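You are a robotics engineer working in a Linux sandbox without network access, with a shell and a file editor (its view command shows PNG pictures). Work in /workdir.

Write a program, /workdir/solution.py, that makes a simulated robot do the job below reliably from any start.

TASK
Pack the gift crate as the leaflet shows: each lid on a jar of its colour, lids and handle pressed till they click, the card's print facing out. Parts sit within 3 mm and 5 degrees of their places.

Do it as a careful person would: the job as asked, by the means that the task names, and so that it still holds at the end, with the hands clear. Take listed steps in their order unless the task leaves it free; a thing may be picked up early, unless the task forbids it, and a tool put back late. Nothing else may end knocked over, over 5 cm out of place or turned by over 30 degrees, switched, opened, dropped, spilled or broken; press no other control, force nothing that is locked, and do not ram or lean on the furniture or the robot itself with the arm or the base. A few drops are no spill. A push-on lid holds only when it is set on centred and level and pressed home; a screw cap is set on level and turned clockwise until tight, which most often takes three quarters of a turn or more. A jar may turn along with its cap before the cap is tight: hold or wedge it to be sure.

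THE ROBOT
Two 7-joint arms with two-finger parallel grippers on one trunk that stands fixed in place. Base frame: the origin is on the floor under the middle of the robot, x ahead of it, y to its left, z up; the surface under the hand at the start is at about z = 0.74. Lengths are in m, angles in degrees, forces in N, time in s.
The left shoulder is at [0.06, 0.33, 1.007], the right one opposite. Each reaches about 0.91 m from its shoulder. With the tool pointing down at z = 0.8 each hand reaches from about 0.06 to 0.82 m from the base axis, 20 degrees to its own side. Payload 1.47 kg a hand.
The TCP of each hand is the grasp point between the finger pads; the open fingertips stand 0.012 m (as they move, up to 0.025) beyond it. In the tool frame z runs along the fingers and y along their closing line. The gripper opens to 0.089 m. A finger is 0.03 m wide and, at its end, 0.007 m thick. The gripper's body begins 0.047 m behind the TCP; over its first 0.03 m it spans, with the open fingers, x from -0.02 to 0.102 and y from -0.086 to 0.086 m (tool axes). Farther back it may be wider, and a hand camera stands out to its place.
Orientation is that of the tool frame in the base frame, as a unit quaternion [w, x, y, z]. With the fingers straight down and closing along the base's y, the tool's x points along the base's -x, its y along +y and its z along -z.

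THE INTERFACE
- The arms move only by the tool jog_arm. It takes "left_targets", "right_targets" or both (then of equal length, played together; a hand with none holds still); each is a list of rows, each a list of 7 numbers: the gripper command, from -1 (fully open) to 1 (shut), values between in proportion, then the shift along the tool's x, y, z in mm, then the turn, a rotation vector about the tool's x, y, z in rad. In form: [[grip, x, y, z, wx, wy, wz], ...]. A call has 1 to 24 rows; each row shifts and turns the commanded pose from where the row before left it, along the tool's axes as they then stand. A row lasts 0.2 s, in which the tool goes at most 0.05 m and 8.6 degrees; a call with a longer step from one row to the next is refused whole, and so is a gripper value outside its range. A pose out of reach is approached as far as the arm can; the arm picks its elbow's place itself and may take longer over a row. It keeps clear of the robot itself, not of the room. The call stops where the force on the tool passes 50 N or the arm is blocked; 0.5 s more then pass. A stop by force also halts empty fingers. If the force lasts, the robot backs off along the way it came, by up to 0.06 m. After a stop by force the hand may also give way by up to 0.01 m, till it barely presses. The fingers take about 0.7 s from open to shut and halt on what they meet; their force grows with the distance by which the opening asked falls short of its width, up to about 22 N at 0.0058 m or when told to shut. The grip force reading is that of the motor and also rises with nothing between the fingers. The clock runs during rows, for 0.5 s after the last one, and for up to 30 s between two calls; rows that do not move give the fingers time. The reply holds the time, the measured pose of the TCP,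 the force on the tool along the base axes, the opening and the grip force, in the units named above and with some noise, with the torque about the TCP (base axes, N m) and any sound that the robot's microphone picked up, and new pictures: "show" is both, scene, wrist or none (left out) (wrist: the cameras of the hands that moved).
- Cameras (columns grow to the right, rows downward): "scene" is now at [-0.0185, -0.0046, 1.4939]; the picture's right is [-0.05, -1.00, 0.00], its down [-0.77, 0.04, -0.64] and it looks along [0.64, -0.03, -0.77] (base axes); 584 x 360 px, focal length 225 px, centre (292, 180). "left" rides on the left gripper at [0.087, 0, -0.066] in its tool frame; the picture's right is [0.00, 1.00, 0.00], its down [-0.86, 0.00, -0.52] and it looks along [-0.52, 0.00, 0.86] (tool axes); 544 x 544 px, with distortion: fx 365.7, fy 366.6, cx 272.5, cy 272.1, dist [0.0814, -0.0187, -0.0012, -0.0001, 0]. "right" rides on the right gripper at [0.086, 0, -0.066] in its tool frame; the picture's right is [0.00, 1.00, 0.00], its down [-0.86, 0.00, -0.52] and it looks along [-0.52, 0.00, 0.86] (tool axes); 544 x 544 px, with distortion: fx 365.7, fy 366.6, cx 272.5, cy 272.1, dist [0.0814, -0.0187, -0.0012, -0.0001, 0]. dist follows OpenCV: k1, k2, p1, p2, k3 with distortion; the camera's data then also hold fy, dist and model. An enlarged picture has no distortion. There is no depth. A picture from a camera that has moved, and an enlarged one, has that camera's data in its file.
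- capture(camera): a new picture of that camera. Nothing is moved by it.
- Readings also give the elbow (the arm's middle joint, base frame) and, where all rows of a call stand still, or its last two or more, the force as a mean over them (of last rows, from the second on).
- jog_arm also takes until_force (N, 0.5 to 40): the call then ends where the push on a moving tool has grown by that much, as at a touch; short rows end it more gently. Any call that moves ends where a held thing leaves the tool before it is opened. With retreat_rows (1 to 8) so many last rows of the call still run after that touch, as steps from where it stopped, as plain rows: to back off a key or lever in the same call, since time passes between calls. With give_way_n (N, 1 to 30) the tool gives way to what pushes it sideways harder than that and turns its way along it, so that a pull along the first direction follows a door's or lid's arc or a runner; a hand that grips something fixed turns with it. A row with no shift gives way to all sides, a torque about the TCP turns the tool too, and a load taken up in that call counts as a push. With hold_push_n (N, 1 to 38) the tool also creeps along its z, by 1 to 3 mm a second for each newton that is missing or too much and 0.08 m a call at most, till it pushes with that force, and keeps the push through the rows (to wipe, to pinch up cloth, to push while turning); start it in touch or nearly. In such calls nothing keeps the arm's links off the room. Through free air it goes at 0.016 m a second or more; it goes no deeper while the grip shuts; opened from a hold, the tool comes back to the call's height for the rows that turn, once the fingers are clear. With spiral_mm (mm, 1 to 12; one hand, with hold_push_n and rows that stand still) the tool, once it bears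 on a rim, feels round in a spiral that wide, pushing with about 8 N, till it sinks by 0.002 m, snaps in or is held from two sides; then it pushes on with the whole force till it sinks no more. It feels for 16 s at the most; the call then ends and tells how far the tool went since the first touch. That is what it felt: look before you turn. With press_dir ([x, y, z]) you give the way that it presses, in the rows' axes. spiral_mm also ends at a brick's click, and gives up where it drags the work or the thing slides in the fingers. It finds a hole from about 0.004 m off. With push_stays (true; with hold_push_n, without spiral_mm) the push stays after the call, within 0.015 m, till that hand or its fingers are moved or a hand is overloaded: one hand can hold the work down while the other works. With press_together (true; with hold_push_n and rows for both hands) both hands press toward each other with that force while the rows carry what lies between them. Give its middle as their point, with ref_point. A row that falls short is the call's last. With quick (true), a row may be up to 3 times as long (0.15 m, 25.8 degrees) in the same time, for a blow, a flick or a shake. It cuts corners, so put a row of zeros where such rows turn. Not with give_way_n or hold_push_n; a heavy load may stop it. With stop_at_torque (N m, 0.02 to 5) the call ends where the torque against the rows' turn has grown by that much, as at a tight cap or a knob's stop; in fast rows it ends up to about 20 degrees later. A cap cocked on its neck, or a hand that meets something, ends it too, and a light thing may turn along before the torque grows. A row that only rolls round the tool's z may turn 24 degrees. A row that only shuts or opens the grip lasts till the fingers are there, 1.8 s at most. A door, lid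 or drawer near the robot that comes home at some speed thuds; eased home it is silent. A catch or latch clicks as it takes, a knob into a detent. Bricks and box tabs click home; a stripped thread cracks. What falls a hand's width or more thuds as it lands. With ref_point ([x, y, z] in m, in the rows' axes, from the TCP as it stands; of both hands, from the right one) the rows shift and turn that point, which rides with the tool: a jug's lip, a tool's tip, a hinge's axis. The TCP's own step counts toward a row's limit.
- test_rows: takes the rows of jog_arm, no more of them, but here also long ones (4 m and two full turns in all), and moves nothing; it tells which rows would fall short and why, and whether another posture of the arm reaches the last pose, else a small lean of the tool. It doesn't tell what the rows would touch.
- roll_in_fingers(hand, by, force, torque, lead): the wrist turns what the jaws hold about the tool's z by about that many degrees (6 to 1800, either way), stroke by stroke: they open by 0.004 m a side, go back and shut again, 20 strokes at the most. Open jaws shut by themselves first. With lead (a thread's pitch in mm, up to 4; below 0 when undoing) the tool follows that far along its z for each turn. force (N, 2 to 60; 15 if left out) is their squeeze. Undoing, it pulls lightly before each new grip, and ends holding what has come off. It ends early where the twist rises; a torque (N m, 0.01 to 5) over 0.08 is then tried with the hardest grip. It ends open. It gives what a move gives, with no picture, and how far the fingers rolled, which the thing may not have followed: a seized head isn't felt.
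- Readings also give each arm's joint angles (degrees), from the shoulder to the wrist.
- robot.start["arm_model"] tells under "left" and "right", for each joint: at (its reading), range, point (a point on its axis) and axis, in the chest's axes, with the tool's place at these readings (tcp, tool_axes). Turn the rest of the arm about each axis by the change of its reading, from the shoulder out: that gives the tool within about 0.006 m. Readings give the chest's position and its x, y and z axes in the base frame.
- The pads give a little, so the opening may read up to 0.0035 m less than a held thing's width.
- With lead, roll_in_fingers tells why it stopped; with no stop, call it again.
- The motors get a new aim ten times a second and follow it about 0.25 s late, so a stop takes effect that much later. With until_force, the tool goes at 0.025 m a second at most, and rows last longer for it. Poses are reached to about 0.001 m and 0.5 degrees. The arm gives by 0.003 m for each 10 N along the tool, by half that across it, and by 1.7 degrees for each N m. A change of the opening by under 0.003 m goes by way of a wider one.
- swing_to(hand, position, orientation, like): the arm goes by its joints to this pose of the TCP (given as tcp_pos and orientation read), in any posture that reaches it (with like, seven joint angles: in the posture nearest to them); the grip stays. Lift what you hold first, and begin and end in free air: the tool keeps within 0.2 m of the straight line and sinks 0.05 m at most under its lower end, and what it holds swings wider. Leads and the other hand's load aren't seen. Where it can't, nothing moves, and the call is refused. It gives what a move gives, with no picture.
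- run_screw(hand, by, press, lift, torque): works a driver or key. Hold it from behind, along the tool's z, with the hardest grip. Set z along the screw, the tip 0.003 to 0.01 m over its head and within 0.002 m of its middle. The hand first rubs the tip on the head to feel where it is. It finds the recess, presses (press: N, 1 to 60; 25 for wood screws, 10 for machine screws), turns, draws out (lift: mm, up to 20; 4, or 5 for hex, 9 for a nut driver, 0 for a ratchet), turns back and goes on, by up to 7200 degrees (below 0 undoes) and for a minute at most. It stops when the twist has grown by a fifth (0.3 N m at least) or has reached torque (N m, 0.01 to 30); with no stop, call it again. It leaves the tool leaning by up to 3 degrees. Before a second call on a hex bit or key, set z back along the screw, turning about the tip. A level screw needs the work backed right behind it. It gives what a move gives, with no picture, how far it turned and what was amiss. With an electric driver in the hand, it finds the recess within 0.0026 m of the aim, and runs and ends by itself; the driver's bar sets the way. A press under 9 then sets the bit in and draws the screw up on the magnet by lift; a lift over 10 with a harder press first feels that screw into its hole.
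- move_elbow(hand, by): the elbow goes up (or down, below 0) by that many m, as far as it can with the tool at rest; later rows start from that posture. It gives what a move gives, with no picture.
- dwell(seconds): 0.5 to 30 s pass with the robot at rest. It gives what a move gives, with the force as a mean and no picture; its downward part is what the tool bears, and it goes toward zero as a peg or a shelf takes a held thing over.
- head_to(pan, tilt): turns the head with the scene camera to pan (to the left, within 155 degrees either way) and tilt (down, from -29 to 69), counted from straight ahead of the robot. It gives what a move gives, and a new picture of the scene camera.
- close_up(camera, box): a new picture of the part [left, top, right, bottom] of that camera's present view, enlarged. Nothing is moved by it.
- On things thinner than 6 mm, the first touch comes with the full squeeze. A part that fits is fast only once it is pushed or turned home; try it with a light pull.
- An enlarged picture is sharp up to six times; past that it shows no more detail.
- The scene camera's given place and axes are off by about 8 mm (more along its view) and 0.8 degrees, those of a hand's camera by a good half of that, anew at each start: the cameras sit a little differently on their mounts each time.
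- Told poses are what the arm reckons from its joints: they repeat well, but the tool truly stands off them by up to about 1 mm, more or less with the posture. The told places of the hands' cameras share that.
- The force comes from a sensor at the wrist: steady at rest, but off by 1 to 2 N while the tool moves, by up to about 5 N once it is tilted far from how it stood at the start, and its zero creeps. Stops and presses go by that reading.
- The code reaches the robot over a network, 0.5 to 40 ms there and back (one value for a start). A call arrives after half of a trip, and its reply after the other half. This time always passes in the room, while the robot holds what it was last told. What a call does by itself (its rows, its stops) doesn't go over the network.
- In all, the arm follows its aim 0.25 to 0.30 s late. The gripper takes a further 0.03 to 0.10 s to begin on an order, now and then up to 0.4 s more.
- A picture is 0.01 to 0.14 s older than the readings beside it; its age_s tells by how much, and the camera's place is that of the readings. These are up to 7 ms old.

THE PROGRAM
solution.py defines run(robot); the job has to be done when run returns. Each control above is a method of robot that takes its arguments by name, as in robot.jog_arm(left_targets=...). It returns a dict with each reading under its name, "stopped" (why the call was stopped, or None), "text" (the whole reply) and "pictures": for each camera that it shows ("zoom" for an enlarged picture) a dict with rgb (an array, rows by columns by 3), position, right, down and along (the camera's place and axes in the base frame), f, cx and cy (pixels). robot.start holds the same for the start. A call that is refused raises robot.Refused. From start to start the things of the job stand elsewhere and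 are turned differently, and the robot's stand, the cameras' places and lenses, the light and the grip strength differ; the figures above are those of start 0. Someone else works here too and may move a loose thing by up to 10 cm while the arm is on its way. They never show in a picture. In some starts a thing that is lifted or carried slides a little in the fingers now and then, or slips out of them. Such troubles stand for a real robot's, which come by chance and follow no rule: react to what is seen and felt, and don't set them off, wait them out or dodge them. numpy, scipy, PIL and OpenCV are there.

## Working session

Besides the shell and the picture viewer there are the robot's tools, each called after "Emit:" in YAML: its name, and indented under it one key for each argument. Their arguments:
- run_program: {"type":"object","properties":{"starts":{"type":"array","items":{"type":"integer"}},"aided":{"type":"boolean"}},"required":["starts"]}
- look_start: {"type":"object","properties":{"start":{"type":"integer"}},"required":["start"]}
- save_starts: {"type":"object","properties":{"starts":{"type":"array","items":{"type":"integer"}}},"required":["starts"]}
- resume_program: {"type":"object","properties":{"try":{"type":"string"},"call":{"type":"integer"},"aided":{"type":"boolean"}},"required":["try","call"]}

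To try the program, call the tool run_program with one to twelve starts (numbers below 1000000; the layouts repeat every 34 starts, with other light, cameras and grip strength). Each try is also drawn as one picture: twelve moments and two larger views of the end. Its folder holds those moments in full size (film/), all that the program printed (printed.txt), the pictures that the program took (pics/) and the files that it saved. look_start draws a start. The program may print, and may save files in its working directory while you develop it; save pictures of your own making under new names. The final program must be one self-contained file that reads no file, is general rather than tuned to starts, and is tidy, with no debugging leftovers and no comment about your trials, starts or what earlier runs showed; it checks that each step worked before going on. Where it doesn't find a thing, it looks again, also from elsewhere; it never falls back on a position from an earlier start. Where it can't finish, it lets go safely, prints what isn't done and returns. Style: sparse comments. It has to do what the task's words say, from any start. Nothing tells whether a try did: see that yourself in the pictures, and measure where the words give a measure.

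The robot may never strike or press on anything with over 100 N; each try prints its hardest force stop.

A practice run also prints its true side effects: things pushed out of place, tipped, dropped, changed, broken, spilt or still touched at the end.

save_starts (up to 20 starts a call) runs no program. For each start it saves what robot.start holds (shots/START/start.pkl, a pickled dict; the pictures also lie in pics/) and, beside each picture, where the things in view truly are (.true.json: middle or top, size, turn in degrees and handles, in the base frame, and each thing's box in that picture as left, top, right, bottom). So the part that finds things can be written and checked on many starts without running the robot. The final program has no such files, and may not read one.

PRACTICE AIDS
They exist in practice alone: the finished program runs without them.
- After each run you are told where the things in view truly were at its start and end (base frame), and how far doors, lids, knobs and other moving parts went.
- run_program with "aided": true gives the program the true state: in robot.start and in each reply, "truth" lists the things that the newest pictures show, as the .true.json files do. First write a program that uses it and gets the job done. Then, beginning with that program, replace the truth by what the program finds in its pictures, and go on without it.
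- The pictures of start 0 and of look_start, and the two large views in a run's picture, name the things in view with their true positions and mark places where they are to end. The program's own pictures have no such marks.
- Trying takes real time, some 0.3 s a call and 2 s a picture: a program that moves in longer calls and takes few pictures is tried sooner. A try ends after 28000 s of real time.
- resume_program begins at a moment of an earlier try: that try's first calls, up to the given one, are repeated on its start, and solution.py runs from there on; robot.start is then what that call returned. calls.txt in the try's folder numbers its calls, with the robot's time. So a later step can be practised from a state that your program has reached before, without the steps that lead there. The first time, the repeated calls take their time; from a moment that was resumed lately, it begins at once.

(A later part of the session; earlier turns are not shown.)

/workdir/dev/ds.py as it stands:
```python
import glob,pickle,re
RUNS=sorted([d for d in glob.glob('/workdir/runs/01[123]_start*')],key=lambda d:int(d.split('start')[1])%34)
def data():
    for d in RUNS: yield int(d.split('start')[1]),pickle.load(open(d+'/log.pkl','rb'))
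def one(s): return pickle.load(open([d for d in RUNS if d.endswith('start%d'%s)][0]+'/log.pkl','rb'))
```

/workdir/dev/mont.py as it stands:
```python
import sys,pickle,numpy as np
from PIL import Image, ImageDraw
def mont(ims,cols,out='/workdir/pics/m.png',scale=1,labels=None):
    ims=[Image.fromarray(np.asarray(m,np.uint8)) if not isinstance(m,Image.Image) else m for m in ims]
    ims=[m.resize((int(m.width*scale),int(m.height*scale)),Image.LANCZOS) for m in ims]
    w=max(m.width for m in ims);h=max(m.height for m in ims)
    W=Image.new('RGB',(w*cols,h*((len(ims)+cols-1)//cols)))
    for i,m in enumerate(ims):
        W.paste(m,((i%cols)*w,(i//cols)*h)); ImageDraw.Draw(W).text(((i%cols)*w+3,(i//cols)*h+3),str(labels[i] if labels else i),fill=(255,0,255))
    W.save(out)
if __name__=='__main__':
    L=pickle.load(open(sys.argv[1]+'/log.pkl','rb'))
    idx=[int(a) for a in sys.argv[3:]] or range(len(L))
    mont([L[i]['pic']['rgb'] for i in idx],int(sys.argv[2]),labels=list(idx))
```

```bash
cd /workdir/dev; cat p6_find.py p7_plan.py p8_bench.py
```

```text
# ---------------------------------------------------------------- finding things

CELL = 0.004
LIKELY = {JAR: 0.35, LID: 0.55}
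PLAN = np.stack(np.meshgrid(np.arange(0.26, 1.0, CELL), np.arange(-0.76, 0.6, CELL), [TABLE], indexing="ij"), -1)[:, :, 0]


def patches(view, colour, height, half, spins=(0,), count=3, least=0.15):
    """Poses on the table where a rectangle at that height is best filled with a colour."""
    points = (PLAN + [0, 0, height]).astype(np.float32)
    mask = (view.coloured(colour, points) & view.shows(points)).astype(np.float32)
    offsets = np.stack(np.meshgrid(*[span(np.hypot(*half) + 0.02, CELL)] * 2, indexing="ij"), -1)
    scores = []
    for spin in spins:
        out = (np.abs(offsets @ turn("z", spin)[:2, :2]) - half).max(-1)
        kernel = (out < 0) - 0.5 * ((out > 0.008) & (out < 0.016))
        scores.append(cv2.filter2D(mask, -1, kernel / (out < 0).sum(), borderType=cv2.BORDER_CONSTANT))
    best, which, poses = np.max(scores, 0), np.argmax(scores, 0), []
    while len(poses) < count and best.max() > least:
        at = np.unravel_index(best.argmax(), best.shape)
        poses.append(frame(PLAN[at]) @ turn("z", spins[which[at]]))
        best[np.linalg.norm(PLAN - PLAN[at], axis=2) < 1.5 * min(half)] = 0
    return poses


def locate(shape, T, views, others, reach, spin=0, free=STANDING):
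    """Searches round T and refines; returns the pose and the share of its outline that was found."""
    step = np.degrees(1.5 * min(view.pixel_size(T[:3, 3]) for view in views) / max(s.half.max() for s in shape.solids))
    T = search(shape, T, views, others, reach, reach, 0, span(spin, step))[0]
    T, share, count = fit(shape, T, views, others, free)
    return T, share * min(1, count / 24)


def paint_score(shape, colour, T, view, others, reach=0.0):
    """The place near T where a jar or lid suits the colours best, how well, and how much of it is in sight."""
    shifts = np.stack(np.meshgrid(span(reach, 0.002), span(reach, 0.002), [0]), -1).reshape(-1, 1, 3)

    def share(lines, name, default):
        lines, total = shape.visible(lines, T, view, others)
        found = view.coloured(name, apply(T, lines[:, :3]) + shifts).mean(1) if len(lines) > 3 else default
        return found + np.zeros(len(shifts)), len(lines) / max(total, 12)

    score, in_sight = share(shape.paint, colour, 0)
    score -= 0.7 * share(shape.bare, colour, 0)[0]
    if shape is JAR:
        score *= np.minimum(1, 0.5 + share(STICKS, "sticks", 0.3)[0])
    near = score >= score.max() - 0.02
    return frame(shifts[near].mean(0)[0]) @ T, score.max(), in_sight


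def judge(shape, colour, T, view, others, ground):
    """The jar or lid that may stand near T; its quality is 0 where the view cannot tell."""
    for reach in (0.02, 0.006):
        T, score, _ = paint_score(shape, colour, ground(T), view, others, reach)
        if score < 0.25:
            return Part(shape, T, colour, 0)
    T, share = locate(shape, ground(T), [view], others, 0.006)
    _, score, in_sight = paint_score(shape, colour, T, view, others)
    sunk = clearance(apply(T, circle(20, 18 if shape is JAR else 11, 0, 12)[:, :3]), others) < 0
    quality = 0 if sunk or in_sight < 0.25 else score * share * min(1, 0.6 + in_sight)
    return Part(shape, frame(T[:3, 3]), colour, quality, view.pixel_size(T[:3, 3]) / max(in_sight, 0.1))


def gap(a, b):
    return np.linalg.norm((a.pose - b.pose)[:2, 3])


def spot(view, others, ground):
    """The jars and lids that a view shows whole, the surest first."""
    guesses = []
    for colour in COLOURS:
        for T in patches(view, colour, 0.012, (0.02, 0.02), count=14, least=0.1):
            toward = unit((view.eye - T[:3, 3]) * [1, 1, 0])
            slope = np.linalg.norm((view.eye - T[:3, 3])[:2]) / (view.eye[2] - TABLE)
            guesses += [(LID, colour, T), (JAR, colour, frame(toward * (0.017 * slope - 0.02)) @ T)]
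    found = []
    for part, guess in sorted(((judge(*g, view, others, ground), g) for g in guesses), key=lambda j: -j[0].quality):
        if part.quality > 0 and all(gap(part, p) > 0.045 for p in found):
            nearby = [s for p in found for s in p.solids if gap(part, p) < 0.2]
            part = judge(*guess, view, others + nearby, ground) if nearby else part
            if part.quality > LIKELY[part.shape]:
                found.append(part)
    room = np.vstack([circle(22, z, 0, 12) for z in (10, 75)])[:, :3]
    return [p for p in found if view.shows(apply(p.pose, room)).mean() > 0.85]


def holder_contrast(crate, views):
    """How the card holder's spot stands out from the same line beside it; middling where it is hidden."""
    def colour(view, y, z, *ends):
        points = apply(crate, np.vstack([polyline((a, y, z), (b, y, z), spacing=2) for a, b in ends])[:, :3])
        u, v = view.pixels(points[view.shows(points, CRATE.at(crate)[2:], 0)])
        return np.log(np.median(view.rgb[v, u], axis=0) + 4) if len(u) > 7 else np.full(3, np.nan)

    contrasts = [np.linalg.norm(colour(view, *line, (54, 70), (-70, -54)) - colour(view, *line, (-40, 40)))
                 for view in views for line in ((-71, 25), (-75, 25), (-77, 20))]
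    return np.nanmean([0.35] + contrasts)


def brownness(shape, T, view):
    """How much of the top edge of a wooden part shows its colour."""
    top = shape.solids[0]
    points = apply(T @ top.pose, np.linspace([-0.9, 0, 1], [0.9, 0, 1], 40) * top.half)
    points = points[view.shows(points)]
    return (view.coloured("brown", points) | view.coloured("wood", points)).mean() if len(points) > 4 else 0


# ---------------------------------------------------------------- planning

@dataclass
class Handling:
    """How a kind of part is taken. A grip is the tool's pose in the part's axes, with its cost."""
    grips: list
    spins: tuple        # turns about the upright that leave the part the same
    feelers: tuple      # offsets (mm) to try where it does not go in
    width: float
    approach: float     # opening on the way down to it
    release: float
    rise_out: float     # straight lift out of its spot
    rise_in: float      # straight descent into its place
    entry: float        # height over its place at which it first meets it
    press: float = 5
    clicks: bool = False
    leans: tuple = (0,)


@dataclass
class Pick:
    arm: Arm
    grip: np.ndarray
    pose: np.ndarray
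    direct: bool


def grip_at(point, inset, width, tilt, yaw=0):
    """The tool's pose with the point (mm) between the pads, inset mm behind their tips."""
    return tool_pose(np.divide(point, 1000), yaw, tilt) @ shift(z=inset / 1000 - fingertip(width))


def edge_grips(height, width, offsets, yaws=(0,)):
    """Grips on a top edge. Their cost grows with the tilt and with the offset along the edge."""
    return [((tilt / 14) ** 2 + cost, grip_at((k * offset, 0, height), 0, width, tilt, yaw))
            for offset, cost in offsets for k in BOTH[:1 + (offset > 0)] for tilt in span(30, 10) for yaw in yaws]


def lid_grip(tilt):
    """The pads' lowest corner stands just above the lid's underside."""
    slant = np.radians(abs(tilt))
    from_corner = min(15, 2.5 / max(np.sin(slant), 0.01))
    pose = grip_at((0, 0, 1.7 + from_corner * np.sin(slant)), 0, 0.0525, tilt)
    return pose @ shift(x=np.sign(tilt) * (15 - from_corner) / 1000)


ANY_SPIN = tuple(np.arange(0, 360, 7.5))
TILTS = (0, 7, -7, 14, -14, 21, -21, 28, -28, 35, -35, 42, -42, 49, -49)
LEANS = (0, 3.5, -3.5, 7, -7)
ALONG = ((0, 0), (1.5, 0), (-1.5, 0), (0, 1.5), (0, -1.5), (3, 0), (-3, 0), (5, 0), (-5, 0))
AROUND = ((0, 0), (1.5, 0), (-1.5, 0), (0, 1.5), (0, -1.5), (3, 0), (-3, 0))
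HANDLING = {
    LONG: Handling(edge_grips(24, 0.004, ((12, 0), (55, 2))), (0, 180), ALONG, width=0.004, approach=0.018,
                   release=0.014, rise_out=0.02, rise_in=0.05, entry=0.041, leans=LEANS),
    SHORT: Handling(edge_grips(24, 0.004, ((26, 0), (38, 1))), (0, 180), ALONG, width=0.004, approach=0.018,
                    release=0.014, rise_out=0.02, rise_in=0.05, entry=0.041, leans=LEANS),
    CARD: Handling(edge_grips(46, 0.003, ((0, 0), (31, 0.5)), (0, 180)), (0,), ALONG, width=0.003, approach=0.018,
                   release=0.011, rise_out=0.02, rise_in=0.06, entry=0.036, leans=LEANS),
    HANDLE: Handling(edge_grips(99, 0.018, ((0, 0), (55, 3))), (0, 180), ALONG, width=0.018, approach=0.036,
                     release=0.030, rise_out=0.03, rise_in=0.06, entry=0.032, press=10, clicks=True),
    JAR: Handling([((tilt / 10) ** 2, grip_at((0, 0, 61), 11, 0.0515, tilt)) for tilt in TILTS], ANY_SPIN, AROUND,
                  width=0.0515, approach=0.070, release=0.062, rise_out=0.04, rise_in=0.095, entry=0.041, press=3),
    LID: Handling([((tilt / 8) ** 2, lid_grip(tilt)) for tilt in TILTS], ANY_SPIN, AROUND, width=0.0525,
                  approach=0.068, release=0.062, rise_out=0.012, rise_in=0.03, entry=0.009, press=8, clicks=True)}
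NO_WAY = np.inf, None
DETOUR = 9
CRUISE = TABLE + 0.112
MEETING = shift(0.42, 0, 0.87) @ turn("z", 90)


def easiest(arm, poses, rise, points, solids):
    """Of tool poses with their costs, the one that is best in reach and in the clear."""
    options, now = [], arm.posture(arm.aim)[1]
    for cost, T in poses:
        stretch, roll = arm.posture(T)
        stretch = max(stretch, arm.posture(shift(z=rise) @ T)[0])
        if STRETCH[0] < stretch < STRETCH[1] and abs(roll) < ROLL_LIMIT:
            options.append((cost + max(0, stretch - 0.615) / 0.015 + (roll / 130) ** 4 + abs(roll - now) / 300, T))
    best = NO_WAY
    for cost, T in sorted(options, key=lambda option: option[0]):
        if cost >= best[0]:
            break
        gap = clearance(apply(T, points), solids, 0.012)
        cost += 0.012 / gap - 1 if gap > 0.0015 else np.inf
        if cost < best[0]:
            best = cost, T
    return best


def above(solids, pose):
    """The solids that stand higher than a part's underside and near it."""
    near = pose[:3, 3] + [[-0.35, -0.35, 0.001], [0.35, 0.35, 1]]
    return [s for s in solids if (s.bounds[1] > near[0]).all() and (s.bounds[0] < near[1]).all()]


def taking(arm, shape, pose, grip, solids):
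    way, pivot = HANDLING[shape], shift(z=grip[2, 3] - 0.018)
    poses = [(abs(lean) / 2, pose @ turn("z", spin) @ pivot @ turn("x", lean) @ inverse(pivot) @ grip)
             for spin in way.spins for lean in way.leans]
    return easiest(arm, poses, way.rise_out, hand_points(way.approach, way.width), above(solids, pose))


def putting(arm, shape, pose, grip, solids):
    way = HANDLING[shape]
    poses = [(0, pose @ turn("z", spin) @ grip) for spin in way.spins]
    return easiest(arm, poses, way.rise_in, hand_points(way.release, way.width), above(solids, pose))


def handover(giver, taker, shape, grip, endings):
    """Cost, the part's pose and the taker's grip for passing a part on; endings are grips that reach its place."""
    way, best = HANDLING[shape], NO_WAY
    pose = MEETING @ turn("z", 0 if grip[0, 3] * giver.sign > 0 else 180)
    if not giver.reaches(pose @ grip):
        return best
    hand = hand_solids(pose @ grip, way.release)
    for cost, other in sorted(endings, key=lambda ending: ending[0]):
        for flipped in (turn("z", spin) @ other for spin in way.spins if cost < best[0]):
            if flipped[0, 3] * grip[0, 3] < 0 and taker.reaches(pose @ flipped):
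                gap = clearance(apply(pose @ flipped, hand_points(way.approach)), hand, 0.05)
                if gap > 0.02 and cost + 0.05 / gap < best[0]:
                    best = cost + 0.05 / gap, (pose, flipped)
    return best


def endings_of(arm, shape, goal, solids):
    """The cost of setting a part on its place with each of its grips."""
    return [(cost + putting(arm, shape, goal, grip, solids)[0] if cost < DETOUR else np.inf, grip)
            for cost, grip in HANDLING[shape].grips]


def plan_pick(arms, part, goal, solids):
    """The way to take a part that gets it to the goal most easily, with its cost."""
    endings = {arm: endings_of(arm, part.shape, goal, solids) for arm in arms}
    last = min(cost for arm in arms for cost, _ in endings[arm])
    best = NO_WAY
    for direct in (True, False):
        for arm, other in (arms, arms[::-1]):
            for (own, grip), (ending, _) in zip(HANDLING[part.shape].grips, endings[arm]):
                rest = ending if direct else own + DETOUR + last
                if rest < best[0]:
                    cost, T = taking(arm, part.shape, part.pose, grip, solids)
                    if not direct and not part.shape.side and cost + rest < best[0]:
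                        rest += handover(arm, other, part.shape, grip, endings[other])[0] - last
                    if cost + rest < best[0]:
                        best = cost + rest, Pick(arm, grip, T, direct)
    return best


def plan_stopover(arms, arm, goal, solids):
    """A free spot on the table where the load can be put down and from where it goes straight to the goal."""
    shape, grip = arm.load.shape, inverse(arm.grasp)
    spots = np.stack(np.meshgrid(np.arange(0.31, 0.62, 0.02), np.arange(-0.4, 0.36, 0.02), [TABLE]), -1).reshape(-1, 3)
    room = np.min([s.distance(spots + [0, 0, 0.01]) for s in solids], axis=0)
    merit = np.minimum(room, 0.09) - 0.1 * np.linalg.norm(spots - (goal[:3, 3] + arm.shoulder) / 2, axis=1)
    for i in np.argsort(-merit)[:60:3]:
        if room[i] > 0.045 and putting(arm, shape, frame(spots[i]), grip, solids)[0] < 3:
            onward = plan_pick(arms, Part(shape, frame(spots[i])), goal, solids)[1]
            if onward and onward.direct:
                return frame(spots[i])
    raise Trouble(f"there is no room to put the {arm.load} down")


def hover(arm, T, solids):
    """The lowest pose over T from which the hand can travel."""
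    points = arm.points
    for lift in max(0, CRUISE - apply(T, points)[:, 2].min()) + np.arange(0, 0.2, 0.015):
        pose = arm.drawn_in(shift(z=lift) @ T)
        if clearance(apply(pose, points), solids) > 0.012:
            return pose
    raise Trouble("there is no room for the hand")


def route(arm, goal, solids):
    """Poses up, across and down to the goal; the wrist turns the way round that its last joint allows."""
    def across(a, b, extra, step):
        return [arm.drawn_in(T) for T in between(a, b, extra, step)]

    def jump(extra):
        return np.abs(np.diff([arm.posture(T)[1] for T in [arm.aim] + across(arm.aim, goal, extra, 0.045)])).max()

    extra, points = min((0, 360, -360), key=lambda extra: (jump(extra) > 90, abs(extra))), arm.points
    for floor in min(arm.aim[2, 3], goal[2, 3]) + np.arange(0, 0.25, 0.02):
        a, b = (arm.drawn_in(shift(z=max(0, floor - T[2, 3])) @ T) for T in (arm.aim, goal))
        if all(clearance(apply(T, points), solids, 0.011) > 0.01 for T in across(a, b, extra, 0.015)[1:]):
            return between(arm.aim, a) + across(a, b, extra, 0.045) + between(b, goal)
    raise Trouble("there is no free way for the hand")


def viewpoint(arm, target, roll, distance, solids):
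    """A tool pose from which the hand's camera looks at the target; with roll 0 it is on the far side."""
    x, y, _ = target - arm.shoulder
    yaw = np.degrees(np.arctan2(y, x)) + arm.sign * (180 - roll)
    back = shift(z=-distance) @ inverse(arm.camera.mount)
    poses = [hover(arm, tool_pose(target, yaw, tilt) @ frame(rotation=arm.camera.mount[:3, :3]) @ back, solids)
             for tilt in (0, 10, -10, 20, -20, 30, -30, 40, 50, 60)]

    def squint(T):
        x, y, z = apply(inverse(T @ arm.camera.mount), target)
        return max(np.hypot(x, y) / z, 0.1) + (abs(arm.posture(T)[1]) > ROLL_LIMIT)

    return min(poses, key=squint)


# ---------------------------------------------------------------- what is known of the table

def level(T, z=TABLE):
    return shift(T[0, 3], T[1, 3], z) @ turn("z", heading(T))


class Bench:
    """The things on the table. A part in the crate has a place there and moves with it."""

    def __init__(self):
        self.crate = None
        self.furniture, self.trays, self.parts = [], [], []

    def solids(self, *without):
        things = [self.crate, *self.furniture, *self.trays, *self.parts]
        return [s for thing in things if thing not in without for s in thing.solids]

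    def screens(self, *without):
        """The solids that can hide something."""
        return self.solids(*without, *self.trays, *self.furniture[1:])

    def ground(self, T):
        on_tray = any((np.abs(apply(inverse(t.pose), T[:3, 3])[:2]) < t.shape.solids[0].half[:2]).all() for t in self.trays)
        return level(T, TABLE + TRAY_FLOOR * on_tray)

    def loose(self, *shapes):
        return [p for p in self.parts if p.place is None and p.shape in shapes]

    def move_crate(self, pose):
        self.crate.pose = pose
        for part in self.parts:
            if part.place is not None:
                part.pose = pose @ part.place

    def find_crate(self, view):
        """Finds the crate anywhere in a picture from the head, up to half a turn."""
        guesses = patches(view, "wood", 0.03, (0.105, 0.073), range(0, 180, 6), 2)
        found = [locate(CRATE, T, [view], (), 0.02, 8, freedom((10, 10, 8), (0.5, 0.5, 10))) for T in guesses]
        T, share = max(found, key=lambda f: f[1], default=(None, 0))
        if share < 0.6:
            raise Trouble("the crate was not found")
        self.crate = Part(CRATE, level(T))

    def find_furniture(self, view):
        T = fit(LEAFLET, search(LEAFLET, shift(0.82, -0.05, TABLE), [view], (), 0.12, 0.25, 0, span(4, 2))[0], [view])[0]
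        self.furniture = [Part(LEAFLET, T), Part(WALL, frame(T[:3, 3]))]
        guesses = patches(view, "blue", 0.008, (0.14, 0.125), range(-45, 46, 5), 3)
        found = sorted((locate(TRAY, T, [view], (), 0.008, 5) for T in guesses), key=lambda f: -f[1])[:2]
        if len(found) < 2 or found[1][1] < 0.3:
            raise Trouble("the trays were not found")
        self.trays = [Part(TRAY, T) for T, _ in sorted(found, key=lambda f: -f[0][1, 3])]

    def find_clipped(self, tray, clips, view=None):
        """Lists the parts that stand in a tray's clips; with a view, only those that it bears out."""
        self.parts = [p for p in self.parts if p not in self.loose(*(shape for shape, _ in clips))]
        if view:
            solids, lines = [s for shape, T in clips for s in shape.at(T)], [moved(T, np.vstack(shape.lines)) for shape, T in clips]
            tray.pose = locate(Shape("clipped parts", solids, lines), tray.pose, [view], self.screens(), 0.02, 2)[0]
        parts = [Part(shape, tray.pose @ T) for shape, T in clips]
        self.parts += [p for p in parts if not view or brownness(p.shape, p.pose, view) > 0.2]

    def keep(self, sightings):
        """Makes the likeliest sightings the list of loose jars and lids: two of a kind, with those in the crate."""
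        self.parts = [p for p in self.parts if p not in self.loose(JAR, LID)]
        for part in sorted(sightings, key=lambda p: -p.quality):
            if self.count(part.shape, part.colour) < 2 and all(gap(part, p) > 0.045 for p in self.loose(JAR, LID)):
                same = [p for p in sightings if str(p) == str(part) and gap(part, p) < 0.025]
                self.parts.append(min(same, key=lambda p: p.blur / p.quality))

    def update(self, view):
        """Follows loose jars and lids that have been moved into the view."""
        for seen in spot(view, self.screens(*self.loose(JAR, LID)), self.ground):
            known = min(self.loose(JAR, LID), key=lambda p: gap(p, seen), default=None)
            if known and gap(known, seen) < 0.012:
                known.pose = seen.pose if seen.blur < known.blur and str(seen) == str(known) else known.pose
            elif seen.quality > 0.6:
                twins = [p for p in self.loose(seen.shape) if p.colour == seen.colour and gap(p, seen) < 0.12]
                gone = [p for p in twins if paint_score(p.shape, p.colour, p.pose, view, self.screens(p), 0.006)[1] < 0.4]
                if gone:
                    min(gone, key=lambda p: gap(p, seen)).pose = seen.pose
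                    print("moved", seen, seen.pose[:2, 3].round(3))

    def count(self, shape, colour=""):
        return sum(p.shape is shape and p.colour == colour for p in self.parts)

    def complete(self):
        return all(self.count(shape, colour) == 2 for shape in (JAR, LID) for colour in COLOURS)
```

```bash
cd /workdir/dev; cat p9_task.py; cat dbg.py
```

```text
# ---------------------------------------------------------------- the job

@dataclass(eq=False)
class Place:
    """Where the leaflet puts a part, in the crate's axes; the card holder is on the crate's -y side."""
    shape: Shape
    pose: np.ndarray
    colour: str = ""
    under: "Place" = None
    part: Part = None
    done: bool = False

    def __str__(self):
        return f"{self.colour} {self.shape.name}".strip()


ON_JAR = shift(z=0.076)
TABLE_AREA = (0.27, 0.97), (-0.66, 0.46)
TILES = list(itertools.product(((0.27, 0.64), (0.53, 0.97)), ((-0.70, -0.05), (-0.17, 0.50))))
NOOKS = [(0.62, -0.55), (0.80, -0.10), (0.84, -0.38), (0.84, 0.25), (0.62, 0.02), (0.42, -0.35), (0.42, 0.30), (0.42, -0.02)]
IN_FINGERS = freedom((4, 0.1, 4), (0.1, 4, 0.1))
TOUCH = 4
SPARE_TRIES = 1


def leaflet_steps():
    jars = [Place(JAR, shift(u, v, 0.007), colour) for colour, u in zip(COLOURS, (-0.064, 0, 0.064)) for v in (-0.032, 0.032)]
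    return [[Place(LONG, shift(z=0.007))],
            [Place(SHORT, shift(0.032 * k, 0, 0.007) @ ACROSS) for k in BOTH],
            jars,
            [Place(LID, jar.pose @ ON_JAR, jar.colour, jar) for jar in jars],
            [Place(HANDLE, shift(z=0.0158))],
            [Place(CARD, shift(0, -0.0711, 0.012))]]


class Packer:
    def __init__(self, robot):
        self.robot, self.bench, self.steps = robot, Bench(), leaflet_steps()
        readings = dict(robot.start)
        self.arms = [Arm(robot, side, readings) for side in ("left", "right")]
        for arm in self.arms:
            arm.camera = Camera(arm.side, inverse(arm.pose) @ told_pose(robot.start["pictures"][arm.side]))
        self.head = Camera("scene")
        self.overview = self.bound_for = None

    # ---- getting about

    def park(self, *arms):
        for arm in arms or self.arms:
            if apart(arm.pose, arm.rest)[0] > 0.02:
                if self.bench.crate:
                    self.rise(arm)
                    arm.follow(route(arm, arm.rest, self.bench.solids()))
                if not arm.load:
                    arm.swing(arm.rest)

    def rise(self, arm):
        arm.follow(arm.column(hover(arm, arm.aim, self.bench.solids()), 0.02))

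    def travel(self, arm, T, alone=True):
        """Takes the hand to a pose over T."""
        if alone:
            self.park(self.other(arm))
        solids = self.bench.solids()
        stopped = arm.follow(route(arm, hover(arm, T, solids), solids))
        self.check_hold(arm)
        if stopped:
            raise Trouble(f"the {arm.side} arm stopped on its way: {stopped}")

    def other(self, arm):
        return self.arms[arm is self.arms[0]]

    def check_hold(self, arm):
        if arm.load and arm.opening < 0.5 * HANDLING[arm.load.shape].width:
            lost, arm.load = arm.load, None
            raise Trouble(f"the {lost} slipped out of the fingers")

    # ---- looking

    def look(self, arm):
        arm.note(self.robot.dwell(seconds=0.5))
        self.check_hold(arm)
        picture = arm.note(self.robot.capture(camera=arm.side))["pictures"][arm.side]
        return View(arm.camera, picture, [s.at(arm.pose) for s in finger_solids(arm.opening)], arm.pose)

    def look_at(self, arm, target, roll=20, distance=0.40):
        self.travel(arm, viewpoint(arm, np.array(target), roll, distance, self.bench.solids()))
        return self.look(arm)

    def zoom(self, x, y):
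        """An enlarged picture of a stretch of the table."""
        uv = self.overview.project(np.array(list(itertools.product(x, y, (TABLE, TABLE + 0.09)))))
        box = np.clip([uv.min(0), uv.max(0)], 0, self.overview.size).astype(int).ravel().tolist()
        return View(self.head, self.robot.close_up(camera="scene", box=box)["pictures"]["zoom"])

    def get_bearings(self, pan):
        """Finds the crate and what stands round it, and calibrates the three cameras on it."""
        bench = self.bench
        self.park()
        self.overview = View(Camera("scene"), self.robot.head_to(pan=pan, tilt=52.0)["pictures"]["scene"])
        whole = self.zoom(*TABLE_AREA)
        bench.find_crate(whole)
        bench.find_furniture(whole)
        for tray, clips in zip(bench.trays, CLIPS):
            bench.find_clipped(tray, clips)
        seen = []
        for arm in self.arms[::-1]:
            views = [self.look_at(arm, bench.crate.pose[:3, 3] + [0, 0, 0.04], roll, distance)
                     for roll, distance in ((130, 0.30), (75, 0.22), (0, 0.26), (-85, 0.24))]
            bench.crate.pose = calibrate(arm.camera, views, bench.crate.pose)
            seen += views
        bench.crate.pose = max((bench.crate.pose @ turn("z", k) for k in (0, 180)), key=lambda T: holder_contrast(T, seen))
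        near = search(CRATE, bench.crate.pose, [whole], (), 0.03, 0.03, 0, span(3, 1))[0]
        adjust(self.head, [], [sighting(CRATE, near, whole)], bench.crate.pose, np.zeros(6))
        bench.find_furniture(whole)

    def survey(self):
        """Looks for all loose parts: from the head, then with the hands until none is missing."""
        bench, sightings = self.bench, []

        def take_in(view):
            sightings.extend(spot(view, bench.screens(*bench.loose(JAR, LID)), bench.ground))
            bench.keep(sightings)

        self.park()
        tiles = [self.zoom(*tile) for tile in TILES]
        for arm, tray, clips in zip(self.arms, bench.trays, CLIPS):
            waiting = [clip for clip in clips if any(p.shape is clip[0] and not p.part for step in self.steps for p in step)]
            if waiting:
                tiles.append(self.look_at(arm, apply(tray.pose, (0.07, 0, 0))))
                bench.find_clipped(tray, waiting, tiles[-1])
        for view in tiles:
            take_in(view)
        for x, y in NOOKS:
            if not bench.complete():
                take_in(self.look_at(self.arms[int(y < -0.05)], (x, y, TABLE), 0, 0.34))

    def confirm(self, part, view):
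        """Measures a loose part from close by."""
        others = self.bench.screens(part)
        if part.shape.side:
            T, share = locate(part.shape, part.pose, [view], others, 0.008)
            _, score, in_sight = paint_score(part.shape, part.colour, T, view, others)
            found = share > 0.5 and (score > 0.1 or in_sight < 0.3 or share > 0.8)
            if share < 0.7: print("weak", part, round(share, 2), round(score, 2))
            T = frame(T[:3, 3])
        else:
            T = search(part.shape, part.pose, [view], others, 0.004, 0.004, 0, span(1, 0.5))[0]
            T, share, _ = fit(part.shape, T, [view], others)
            found = share > 0.5 and brownness(part.shape, T, view) > 0.2
        if not found:
            raise Trouble(f"the {part} is not where it was")
        part.pose = T

    def measure_crate(self, arm, view):
        bench = self.bench
        others = bench.screens(bench.crate) + (arm.load.shape.at(arm.pose @ arm.grasp) if arm.load else [])
        T, share = locate(CRATE, bench.crate.pose, [view], others, 0.004, 1)
        if share < 0.6:
            raise Trouble("the crate is not where it was")
        bench.move_crate(T)

    def measure_load(self, arm, view):
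        pass

    def measure_packed(self, arm, part, view):
        others = self.bench.screens(part) + (arm.load.shape.at(arm.pose @ arm.grasp) if arm.load else [])
        T, share = locate(part.shape, part.pose, [view], others, 0.004)
        if share > 0.5:
            part.pose, part.place = T, inverse(self.bench.crate.pose) @ T
        return share > 0.5

    # ---- handling

    def goal(self, place):
        return place.under.part.pose @ ON_JAR if place.under else self.bench.crate.pose @ place.pose

    def lower(self, arm, T, force=TOUCH, step=0.004):
        stopped = arm.follow(arm.column(T, step), until_force=force)
        self.check_hold(arm)
        return stopped

    def fetch(self, part, goal, pick):
        """Picks a part up, after a look at it from just above."""
        for _ in range(4):
            arm, planned = pick.arm, pick.pose
            self.travel(arm, planned)
            arm.open_to(MAX_OPENING)
            view = self.look(arm)
            self.bench.update(view)
            self.confirm(part, view)
            pick = plan_pick(self.arms, part, goal, self.bench.solids(part))[1]
            if not pick:
                raise Trouble(f"the {part} cannot be reached")
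            if pick.arm is arm and np.less(apart(pick.pose, planned), (0.012, 25)).all():
                self.grip(arm, part, pick.pose, pick.grip)
                arm.follow(arm.column(shift(z=HANDLING[part.shape].rise_out) @ arm.aim, 0.008))
                self.rise(arm)
                self.check_hold(arm)
                return pick
        raise Trouble(f"the {part} was not seen steadily")

    def grip(self, arm, part, T, grip):
        way = HANDLING[part.shape]
        arm.open_to(way.approach)
        arm.move(arm.drawn_in(shift(z=max(0, arm.aim[2, 3] - T[2, 3])) @ T))
        for height in (way.rise_out + 0.005, 0):
            if self.lower(arm, shift(z=height) @ T):
                raise Trouble(f"the fingers met something over the {part}")
            arm.settle(shift(z=height) @ T)
        self.shut(arm, part, T, grip)
        self.bench.parts.remove(part)

    def shut(self, arm, part, T, grip):
        way, off = HANDLING[part.shape], inverse(arm.pose) @ T
        arm.open_to(0)
        if abs(arm.opening - way.width) > 0.0022:
            arm.open_to(way.approach)
            raise Trouble(f"the fingers did not close on the {part}")
        arm.load, arm.grasp = part, twist(np.r_[off[:3, 3], rotvec(off)] * [1, 0, 1, 0, 1, 0]) @ inverse(grip)

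    def let_go(self, arm, pose, in_crate):
        part, arm.load = arm.load, None
        arm.open_to(HANDLING[part.shape].release)
        part.pose, part.place = pose, inverse(self.bench.crate.pose) @ pose if in_crate else None
        arm.follow(arm.column(shift(z=0.045) @ arm.aim, 0.01))
        self.bench.parts.append(part)
        self.rise(arm)
        return part

    def line_up(self, arm, goal, measure):
        """Brings the load over its goal and looks; returns the tool's pose with the load at the goal."""
        T = None
        for _ in range(5):
            before, T = T, putting(arm, arm.load.shape, goal(), inverse(arm.grasp), self.bench.solids())[1]
            if T is None:
                raise Trouble(f"the {arm.load} cannot be brought to its place")
            if before is not None and np.less(apart(before, T), (0.008, 10)).all():
                return T
            self.travel(arm, T)
            view = self.look(arm)
            self.measure_load(arm, view)
            measure(view)
        raise Trouble(f"the {arm.load} could not be lined up")

    def stop_over(self, arm, goal):
        spot_ = plan_stopover(self.arms, arm, goal, self.bench.solids())
        T = self.line_up(arm, lambda: spot_, lambda view: None)
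        arm.move(arm.drawn_in(shift(z=arm.aim[2, 3] - T[2, 3]) @ T))
        if self.lower(arm, shift(z=0.006) @ T):
            raise Trouble("something is in the way on the table")
        self.lower(arm, shift(z=-0.004) @ T, 2.5, 0.001)
        return self.let_go(arm, self.bench.ground(arm.pose @ arm.grasp), False)

    def hand_over(self, giver, goal):
        taker, part = self.other(giver), giver.load
        way, solids = HANDLING[part.shape], self.bench.solids()
        plan = handover(giver, taker, part.shape, inverse(giver.grasp), endings_of(taker, part.shape, goal, solids))[1]
        if not plan:
            raise Trouble(f"the {part} cannot be handed over")
        pose, grip = plan
        self.travel(giver, pose @ inverse(giver.grasp))
        giver.settle(pose @ inverse(giver.grasp))
        self.measure_load(giver, self.look(giver))
        T = giver.pose @ giver.grasp @ grip
        self.travel(taker, shift(y=0.12 * taker.sign) @ T @ shift(z=-0.05), alone=False)
        taker.open_to(way.approach)
        taker.settle(T @ shift(z=-0.04))
        if taker.move(T, step=0.004, until_force=TOUCH):
            raise Trouble(f"the fingers met the {part}")
        taker.settle(T)
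        self.shut(taker, part, T, grip)
        giver.load = None
        giver.open_to(way.approach)
        giver.move(giver.aim @ shift(z=-0.04), step=0.01)
        giver.move(shift(y=0.12 * giver.sign) @ giver.aim)
        return taker

    def seat(self, arm, place):
        """Sets the load on its place and presses it home."""
        def measure(view):
            self.measure_crate(arm, view)
            if place.under:
                self.measure_packed(arm, place.under.part, view)

        way = HANDLING[place.shape]
        T = self.line_up(arm, lambda: self.goal(place), measure)
        arm.move(arm.drawn_in(shift(z=arm.aim[2, 3] - T[2, 3]) @ T))
        axes = (T @ arm.grasp)[:3, :3]
        for offset in way.feelers:
            aim = frame(axes @ [*offset, 0] / 1000) @ T
            mouth = shift(z=way.entry + 0.004) @ aim
            if arm.aim[2, 3] > mouth[2, 3] + 0.003 and self.lower(arm, mouth):
                raise Trouble(f"the {place} met something on its way down")
            arm.settle(mouth, 0.0004)
            arm.heard = ""
            if not self.lower(arm, shift(z=0.005) @ aim, way.press, 0.002):
                self.lower(arm, shift(z=-0.004) @ aim, way.press, 0.001)
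            short = arm.pose[2, 3] - T[2, 3]
            if any(offset) or abs(short) > 0.001: print(place, offset, f"short {short * 1000:.1f}", arm.heard)
            if short < 0.002 and ("snap" in arm.heard or not way.clicks):
                return
            arm.follow(arm.column(mouth, 0.008))
        raise Trouble(f"the {place} would not go home")

    def choose(self, places):
        """The place to fill next, far ones first, with the part for it and the way to take that."""
        bench = self.bench
        for place in sorted(places, key=lambda p: -np.linalg.norm(self.goal(p)[:2, 3] - self.arms[0].shoulder[:2])):
            plans = [(*plan_pick(self.arms, part, self.goal(place), bench.solids(part)), part)
                     for part in bench.loose(place.shape) if part.colour == place.colour]
            _, pick, part = min(plans, key=lambda plan: plan[0], default=(0, None, None))
            if pick:
                return place, part, pick
        raise Trouble(f"no {places[0].shape.name} is in sight and in reach")

    def pack(self, places):
        arm = next((arm for arm in self.arms if arm.load), None)
        if arm:
            place = self.bound_for
            direct = putting(arm, place.shape, self.goal(place), inverse(arm.grasp), self.bench.solids())[1] is not None
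        else:
            place, part, pick = self.choose(places)
            self.bound_for = place
            pick = self.fetch(part, self.goal(place), pick)
            arm, direct = pick.arm, pick.direct
        if not direct and place.shape.side:
            self.stop_over(arm, self.goal(place))
            return
        if not direct:
            arm = self.hand_over(arm, self.goal(place))
        self.seat(arm, place)
        place.part = self.let_go(arm, self.goal(place), True)
        place.done = True
        arm.open_to(MAX_OPENING)
        view = self.look(arm)
        self.measure_crate(arm, view)
        if place.shape.side:
            self.measure_packed(arm, place.part, view)
            if np.linalg.norm((place.part.place - place.pose)[:2, 3]) > 0.0012: print(place, "off", np.round((place.part.place - place.pose)[:2, 3] * 1000, 1))

    def recover(self):
        bench = self.bench
        self.park()
        whole = self.zoom(*TABLE_AREA)
        T, share = locate(CRATE, bench.crate.pose, [whole], bench.screens(bench.crate), 0.004, 1)
        if share < 0.7:
            packed = [s for p in bench.parts if p.place is not None for s in p.solids]
            T = locate(CRATE, bench.crate.pose, [whole], packed, 0.12, 40)[0]
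        bench.move_crate(T)
        self.survey()

    def work(self):
        self.get_bearings(-6.0)
        self.survey()
        for step in self.steps:
            troubles = 0
            while places := [p for p in step if not p.done]:
                try:
                    self.pack(places)
                except Trouble as trouble:
                    print(f"Trying again: {trouble}.")
                    troubles += 1
                    if troubles > SPARE_TRIES:
                        raise
                    self.recover()
        self.park()


def run(robot):
    Packer(robot).work()


# ---- dev only
import pickle, time, traceback
_LOG=[];_calls=[0]
class _Spy:
    def __init__(s,r): s._r=r;s.start=r.start;s.Refused=r.Refused;s.last=None
    def __getattr__(s,n):
        f=getattr(s._r,n)
        def g(**k):
            r=f(**k);_calls[0]+=1;s.last=r
            if (r.get('stopped') and 'changed by as much' not in r['stopped']) or r.get('heard','snap')!='snap': print(f'    {n} t={r["t"]}',str(r.get('stopped'))[:110],r.get('heard',''))
            return r
        return g
_print=print
def print(*a): _print(f'[{_calls[0]}|{len(_LOG)}]',*a)
_look=Packer.look
def _look2(self,arm):
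    v=_look(self,arm);r=self.robot.last
    _LOG.append(dict(call=_calls[0],tag=traceback.extract_stack()[-2].name,side=arm.side,pic=r['pictures'][arm.side],tool=arm.pose,opening=arm.opening,mount=arm.camera.mount,error=arm.camera.error.copy(),white=arm.camera.white,
        load=arm.load and (arm.load.shape.name,arm.load.colour),grasp=arm.grasp,truth=r.get('truth'),joints=arm.readings[arm.side+'_joint angles'],crate=self.bench.crate.pose,parts=[(p.shape.name,p.colour,p.pose,p.place) for p in self.bench.parts+self.bench.trays+self.bench.furniture]))
    return v
Packer.look=_look2
_run=run
def run(robot):
    t=time.process_time()
    try: _run(_Spy(robot))
    except Exception: print(traceback.format_exc()[-500:])
    print(f'calls {_calls[0]} cpu {time.process_time()-t:.0f}')
    pickle.dump(_LOG,open('log.pkl','wb'))
```

```bash
cd /workdir/dev; cat lib.py; cat v.py; cat t8.py; ls ../runs | tail -20
```

```text
# dev: load the program's parts into one namespace
import glob,sys,os,time,pickle
_src=''.join(open(f).read() for f in sorted(glob.glob('/workdir/dev/p[0-9]_*.py')))
open('/tmp/prog.py','w').write(_src)
exec(compile(_src,'/tmp/prog.py','exec'))
from ds import *
from mont import mont
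np.set_printoptions(suppress=True,linewidth=200,precision=4)
def tool_of(e):
    st=e['state'];w,x,y,z=st[e['h']+'_orientation'];return frame(st[e['h']+'_tcp_pos'],Rotation.from_quat([x,y,z,w]).as_matrix())
def views_of(L):
    cams={'scene':Camera('scene'),'right':Camera('right',inverse(tool_of(L[5]))@told_pose(L[5]['pic'])),'left':Camera('left',inverse(tool_of(L[11]))@told_pose(L[11]['pic']))};V=[]
    for e in L:
        body=[] if e['h']=='scene' else [s.at(tool_of(e)) for s in finger_solids(e['state'][e['h']+'_width'])]
        V.append(View(cams[e['h']],e['pic'],body,None if e['h']=='scene' else tool_of(e)))
    return cams,V
def truth_of(L):
    out=[];
    for e in L[:1]:
        for t in e['truth']:
            c=t['centre'];T=frame((c[0],c[1],t['foot_top_z'][0]))@turn('z',t['yaw'])
            if t['name']=='gift crate':T=T@shift(0,.0036,0)
            out.append((t['name'],T))
    return out
def ortho(v,T,xr,yr,res):
    x,y=np.meshgrid(np.arange(*xr,res),np.arange(yr[1],yr[0],-res))
    uv=v.project(apply(T,np.stack([x,y,0*x],-1))).astype(np.float32)
    return cv2.remap(v.rgb,uv[...,0],uv[...,1],cv2.INTER_CUBIC).clip(0,255).astype(np.uint8)
def draw(v,pts,col=(255,0,255),im=None,k=1):
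    if im is None: im=cv2.resize(v.rgb.astype(np.uint8),None,fx=k,fy=k,interpolation=cv2.INTER_CUBIC)
    if len(pts):
        for u in (v.project(pts)+.5)*k-.5: cv2.circle(im,tuple(int(round(a*16)) for a in u),10,col,-1,cv2.LINE_AA,4)
    return im
def calibrated(s,L=None):
    L=L or one(s);cams,V=views_of(L);c=pickle.load(open('/workdir/dev/cal.pkl','rb'))[s]
    for n in cams: cams[n].error=c.get(n,np.zeros(6))
    return L,cams,V,c['crate']
def grid_on(im,xr,yr,res,step=.01):
    im=im.astype(np.uint8).copy();g=im.copy()
    for u in np.arange(np.ceil(xr[0]/step-1e-6),xr[1]/step)*step:
        x=int(round((u-xr[0])/res));cv2.line(g,(x,0),(x,im.shape[0]),(0,255,255),1)
        for a in(im,g):cv2.putText(a,f'{u*1000:.0f}',(x+2,im.shape[0]-4),0,.35,(0,0,255))
    for v in np.arange(np.ceil(yr[0]/step-1e-6),yr[1]/step)*step:
        y=int(round((yr[1]-v)/res));cv2.line(g,(0,y),(im.shape[1],y),(0,255,255),1)
        for a in(im,g):cv2.putText(a,f'{v*1000:.0f}',(2,y-2),0,.35,(0,0,255))
    return cv2.addWeighted(im,.75,g,.25,0)

def true_parts(L):
    P=[]
    for n,T in truth_of(L):
        sh={'gift crate':CRATE,'long divider':LONG,'short divider':SHORT,'gift card':CARD}.get(n) or (JAR if 'jar' in n else LID)
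        if sh is SHORT:T=T@turn('z',-90)
        P.append(Part(sh,T,{'chilli':'red','celery':'green','cheese':'yellow'}.get(n.split()[0],n.split()[0]) if sh in(JAR,LID) else ''))
    card=[p for p in P if p.shape is CARD][0];t2=card.pose@inverse(CLIPS[1][1][1]);t1=P[1].pose@inverse(CLIPS[0][0][1])
    return P+[Part(HANDLE,t2@CLIPS[1][0][1]),Part(TRAY,t1),Part(TRAY,t2),Part(LEAFLET,shift(round(t2[0,3]/.05-.2)*.05+.01+.177,round((t2[1,3]+.04)/.05)*.05-.04+.28,TABLE))]
def ground_of(P):
    def ground(T):
        T=T.copy();T[2,3]=TABLE+TRAY_FLOOR*any((np.abs(apply(inverse(p.pose),T[:3,3])[:2])<(.14,.125)).all() for p in P if p.shape is TRAY);return T
    return ground
SH={s.name:s for s in(CRATE,TRAY,LEAFLET,WALL,LONG,SHORT,CARD,HANDLE,JAR,LID)}
def runlog(name): return pickle.load(open(glob.glob(f'/workdir/runs/{name}*')[0]+'/log.pkl','rb'))
def view_of(e):
    c=Camera(e['side'],e['mount']);c.error=e['error'];c.white=e['white']
    return View(c,e['pic'],[s.at(e['tool']) for s in finger_solids(e['opening'])],e['tool'])
def bench_of(e):
    B=Bench();B.crate=Part(CRATE,e['crate'])
    for n,c,T,pl in e['parts']:
        p=Part(SH[n],T,c,place=pl);(B.trays if n=='tray' else B.furniture if n in('leaflet','wall') else B.parts).append(p)
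    return B
def overlay(e,k=1,load=True):
    v=view_of(e);B=bench_of(e);im=None;own=SH[e['load'][0]].at(e['tool']@e['grasp']) if e['load'] else []
    for p in [B.crate]+B.parts:
        im=draw(v,apply(p.pose,p.shape.outline(p.pose,v,B.screens(p)+own)[0]),(255,0,255),im,k)
    if e['load'] and load:
        T=e['tool']@e['grasp'];im=draw(v,apply(T,SH[e['load'][0]].outline(T,v)[0]),(0,255,255),im,k)
    return im
def show(items,cols=3,k=1):
    ims=[];lab=[];cache={}
    for n,i in items:
        L=cache.setdefault(n,None) or runlog(n);cache[n]=L;ims.append(overlay(L[i],k));lab.append(f"{n} {i} {L[i]['tag']}")
    mont(ims,cols,labels=lab)
def true_pose(e,p):
    t=min((t for t in e['truth'] if p.shape.name.split()[-1] in t['name'].split()),key=lambda t:np.linalg.norm(np.array(t['centre'][:2])-p.pose[:2,3]))
    return shift(*t['centre'][:2],p.pose[2,3])
def crop(v,T,half=90,k=3,lines=None,z=.045):
    c=v.project(apply(T,[[0,0,z]]))[0].round().astype(int);im=draw(v,apply(T,lines) if lines is not None else [],k=k)
    im=np.pad(im,((half*k,)*2,(half*k,)*2,(0,0)));return im[c[1]*k:(c[1]+2*half)*k,c[0]*k:(c[0]+2*half)*k]
from lib import *
L=runlog(sys.argv[1]);idx=[int(a) for a in sys.argv[3:]]
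if not idx:
    for i,e in enumerate(L):print(i,e['call'],e['tag'],e['side'][0],e['load'] or '',end=' | ')
else: mont([overlay(L[i]) for i in idx],int(sys.argv[2]),labels=[f"{i} {L[i]['tag']}" for i in idx])
from lib import *
class FR:
    start={'arm_model':{'left':{'point':[[.06,.33,0]]},'right':{'point':[[.06,-.33,0]]}}}
rd={'chest position':[0,0,1.007],'left_orientation':[0,0,1,0],'right_orientation':[0,0,1,0],'left_tcp_pos':[.4,.2,1],'right_tcp_pos':[.4,-.2,1]}
arms=[Arm(FR,s,rd) for s in('left','right')]
def desc(arm,grip,T,direct):
    tilt=np.degrees(np.arcsin(grip[0,2]))
    return f"{arm.side[0]}{tilt:.0f}{'' if direct else '*'}"
for s in [int(a) for a in sys.argv[1:]] or [int(d.split('start')[1]) for d in RUNS]:
    L=one(s);P=true_parts(L);C=P[0].pose;t=time.time();out=[]
    steps=[(LONG,'',shift(0,0,.007))]+[(SHORT,'',shift(k*.032,0,.007)@turn('z',90)) for k in BOTH]
    cells=[(c,shift(u,v,.007)) for c,u in zip(COLOURS,(-.064,0,.064)) for v in(-.032,.032)]
    cells.sort(key=lambda c:-np.linalg.norm((C@c[1])[:2,3]-arms[0].shoulder[:2]))
    steps+=[(JAR,c,T) for c,T in cells]+[(LID,c,T@shift(z=.076)) for c,T in cells]+[(HANDLE,'',shift(z=.0158)),(CARD,'',shift(0,-.0712,.012))]
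    for sh,c,pl in steps:
        cand=[p for p in P if p.shape is sh and p.colour==c and p.place is None]
        if not cand:
            P.append(Part(sh,C@pl,c,place=pl));continue
        res=[(plan_pick(arms,p,C@pl,[x for q in P if q is not p for x in q.solids]),p) for p in cand]
        (cost,plan),p=min(res,key=lambda r:r[0][0])
        out.append(f"{sh.name[0].upper()}:{desc(*plan)}({cost:.0f})" if plan else f"{sh.name}:NONE")
        p.pose=C@pl;p.place=pl
    print(s,' '.join(out),f'{time.time()-t:.0f}s',flush=True)
012_start5
012_start6
012_start7
012_start8
012_start9
013_start44
013_start45
013_start46
013_start47
013_start49
013_start50
013_start51
013_start52
013_start53
014_start11
015_start0
015_start11
015_start3
016_start11
016_start3
```

```bash
cd /workdir; ls; ls dev; cat dev/ds.py dev/mont.py; ls runs/016_start3 runs/016_start3/film
```

```text
__pycache__
dev
pics
runs
shots
solution.py
start0
build.sh
cal.pkl
cal0.py
cal11.pkl
d1.py
dbg.py
ds.py
e1.py
e2.py
e3.py
e4.py
e5.py
e6.py
e7.py
lib.py
m1.py
m2.py
mont.py
off.py
p0_head.py
p1_model.py
p2_arm.py
p3_view.py
p4_shape.py
p5_fit.py
p6_find.py
p7_plan.py
p8_bench.py
p9_task.py
t1.py
t2.py
t3.py
t4.py
t5.py
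t6.py
t7.py
t8.py
v.py
xlib.py
import glob,pickle,re
RUNS=sorted([d for d in glob.glob('/workdir/runs/01[123]_start*')],key=lambda d:int(d.split('start')[1])%34)
def data():
    for d in RUNS: yield int(d.split('start')[1]),pickle.load(open(d+'/log.pkl','rb'))
def one(s): return pickle.load(open([d for d in RUNS if d.endswith('start%d'%s)][0]+'/log.pkl','rb'))
import sys,pickle,numpy as np
from PIL import Image, ImageDraw
def mont(ims,cols,out='/workdir/pics/m.png',scale=1,labels=None):
    ims=[Image.fromarray(np.asarray(m,np.uint8)) if not isinstance(m,Image.Image) else m for m in ims]
    ims=[m.resize((int(m.width*scale),int(m.height*scale)),Image.LANCZOS) for m in ims]
    w=max(m.width for m in ims);h=max(m.height for m in ims)
    W=Image.new('RGB',(w*cols,h*((len(ims)+cols-1)//cols)))
    for i,m in enumerate(ims):
        W.paste(m,((i%cols)*w,(i//cols)*h)); ImageDraw.Draw(W).text(((i%cols)*w+3,(i//cols)*h+3),str(labels[i] if labels else i),fill=(255,0,255))
    W.save(out)
if __name__=='__main__':
    L=pickle.load(open(sys.argv[1]+'/log.pkl','rb'))
    idx=[int(a) for a in sys.argv[3:]] or range(len(L))
    mont([L[i]['pic']['rgb'] for i in idx],int(sys.argv[2]),labels=list(idx))
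runs/016_start3:
calls.txt
film
film.png
log.pkl
pics
printed.txt
solution.py

runs/016_start3/film:
00_0s.png
01_30s.png
02_65s.png
03_102s.png
04_147s.png
05_206s.png
06_289s.png
07_403s.png
08_558s.png
09_655s.png
10_766s.png
11_860s.png
```

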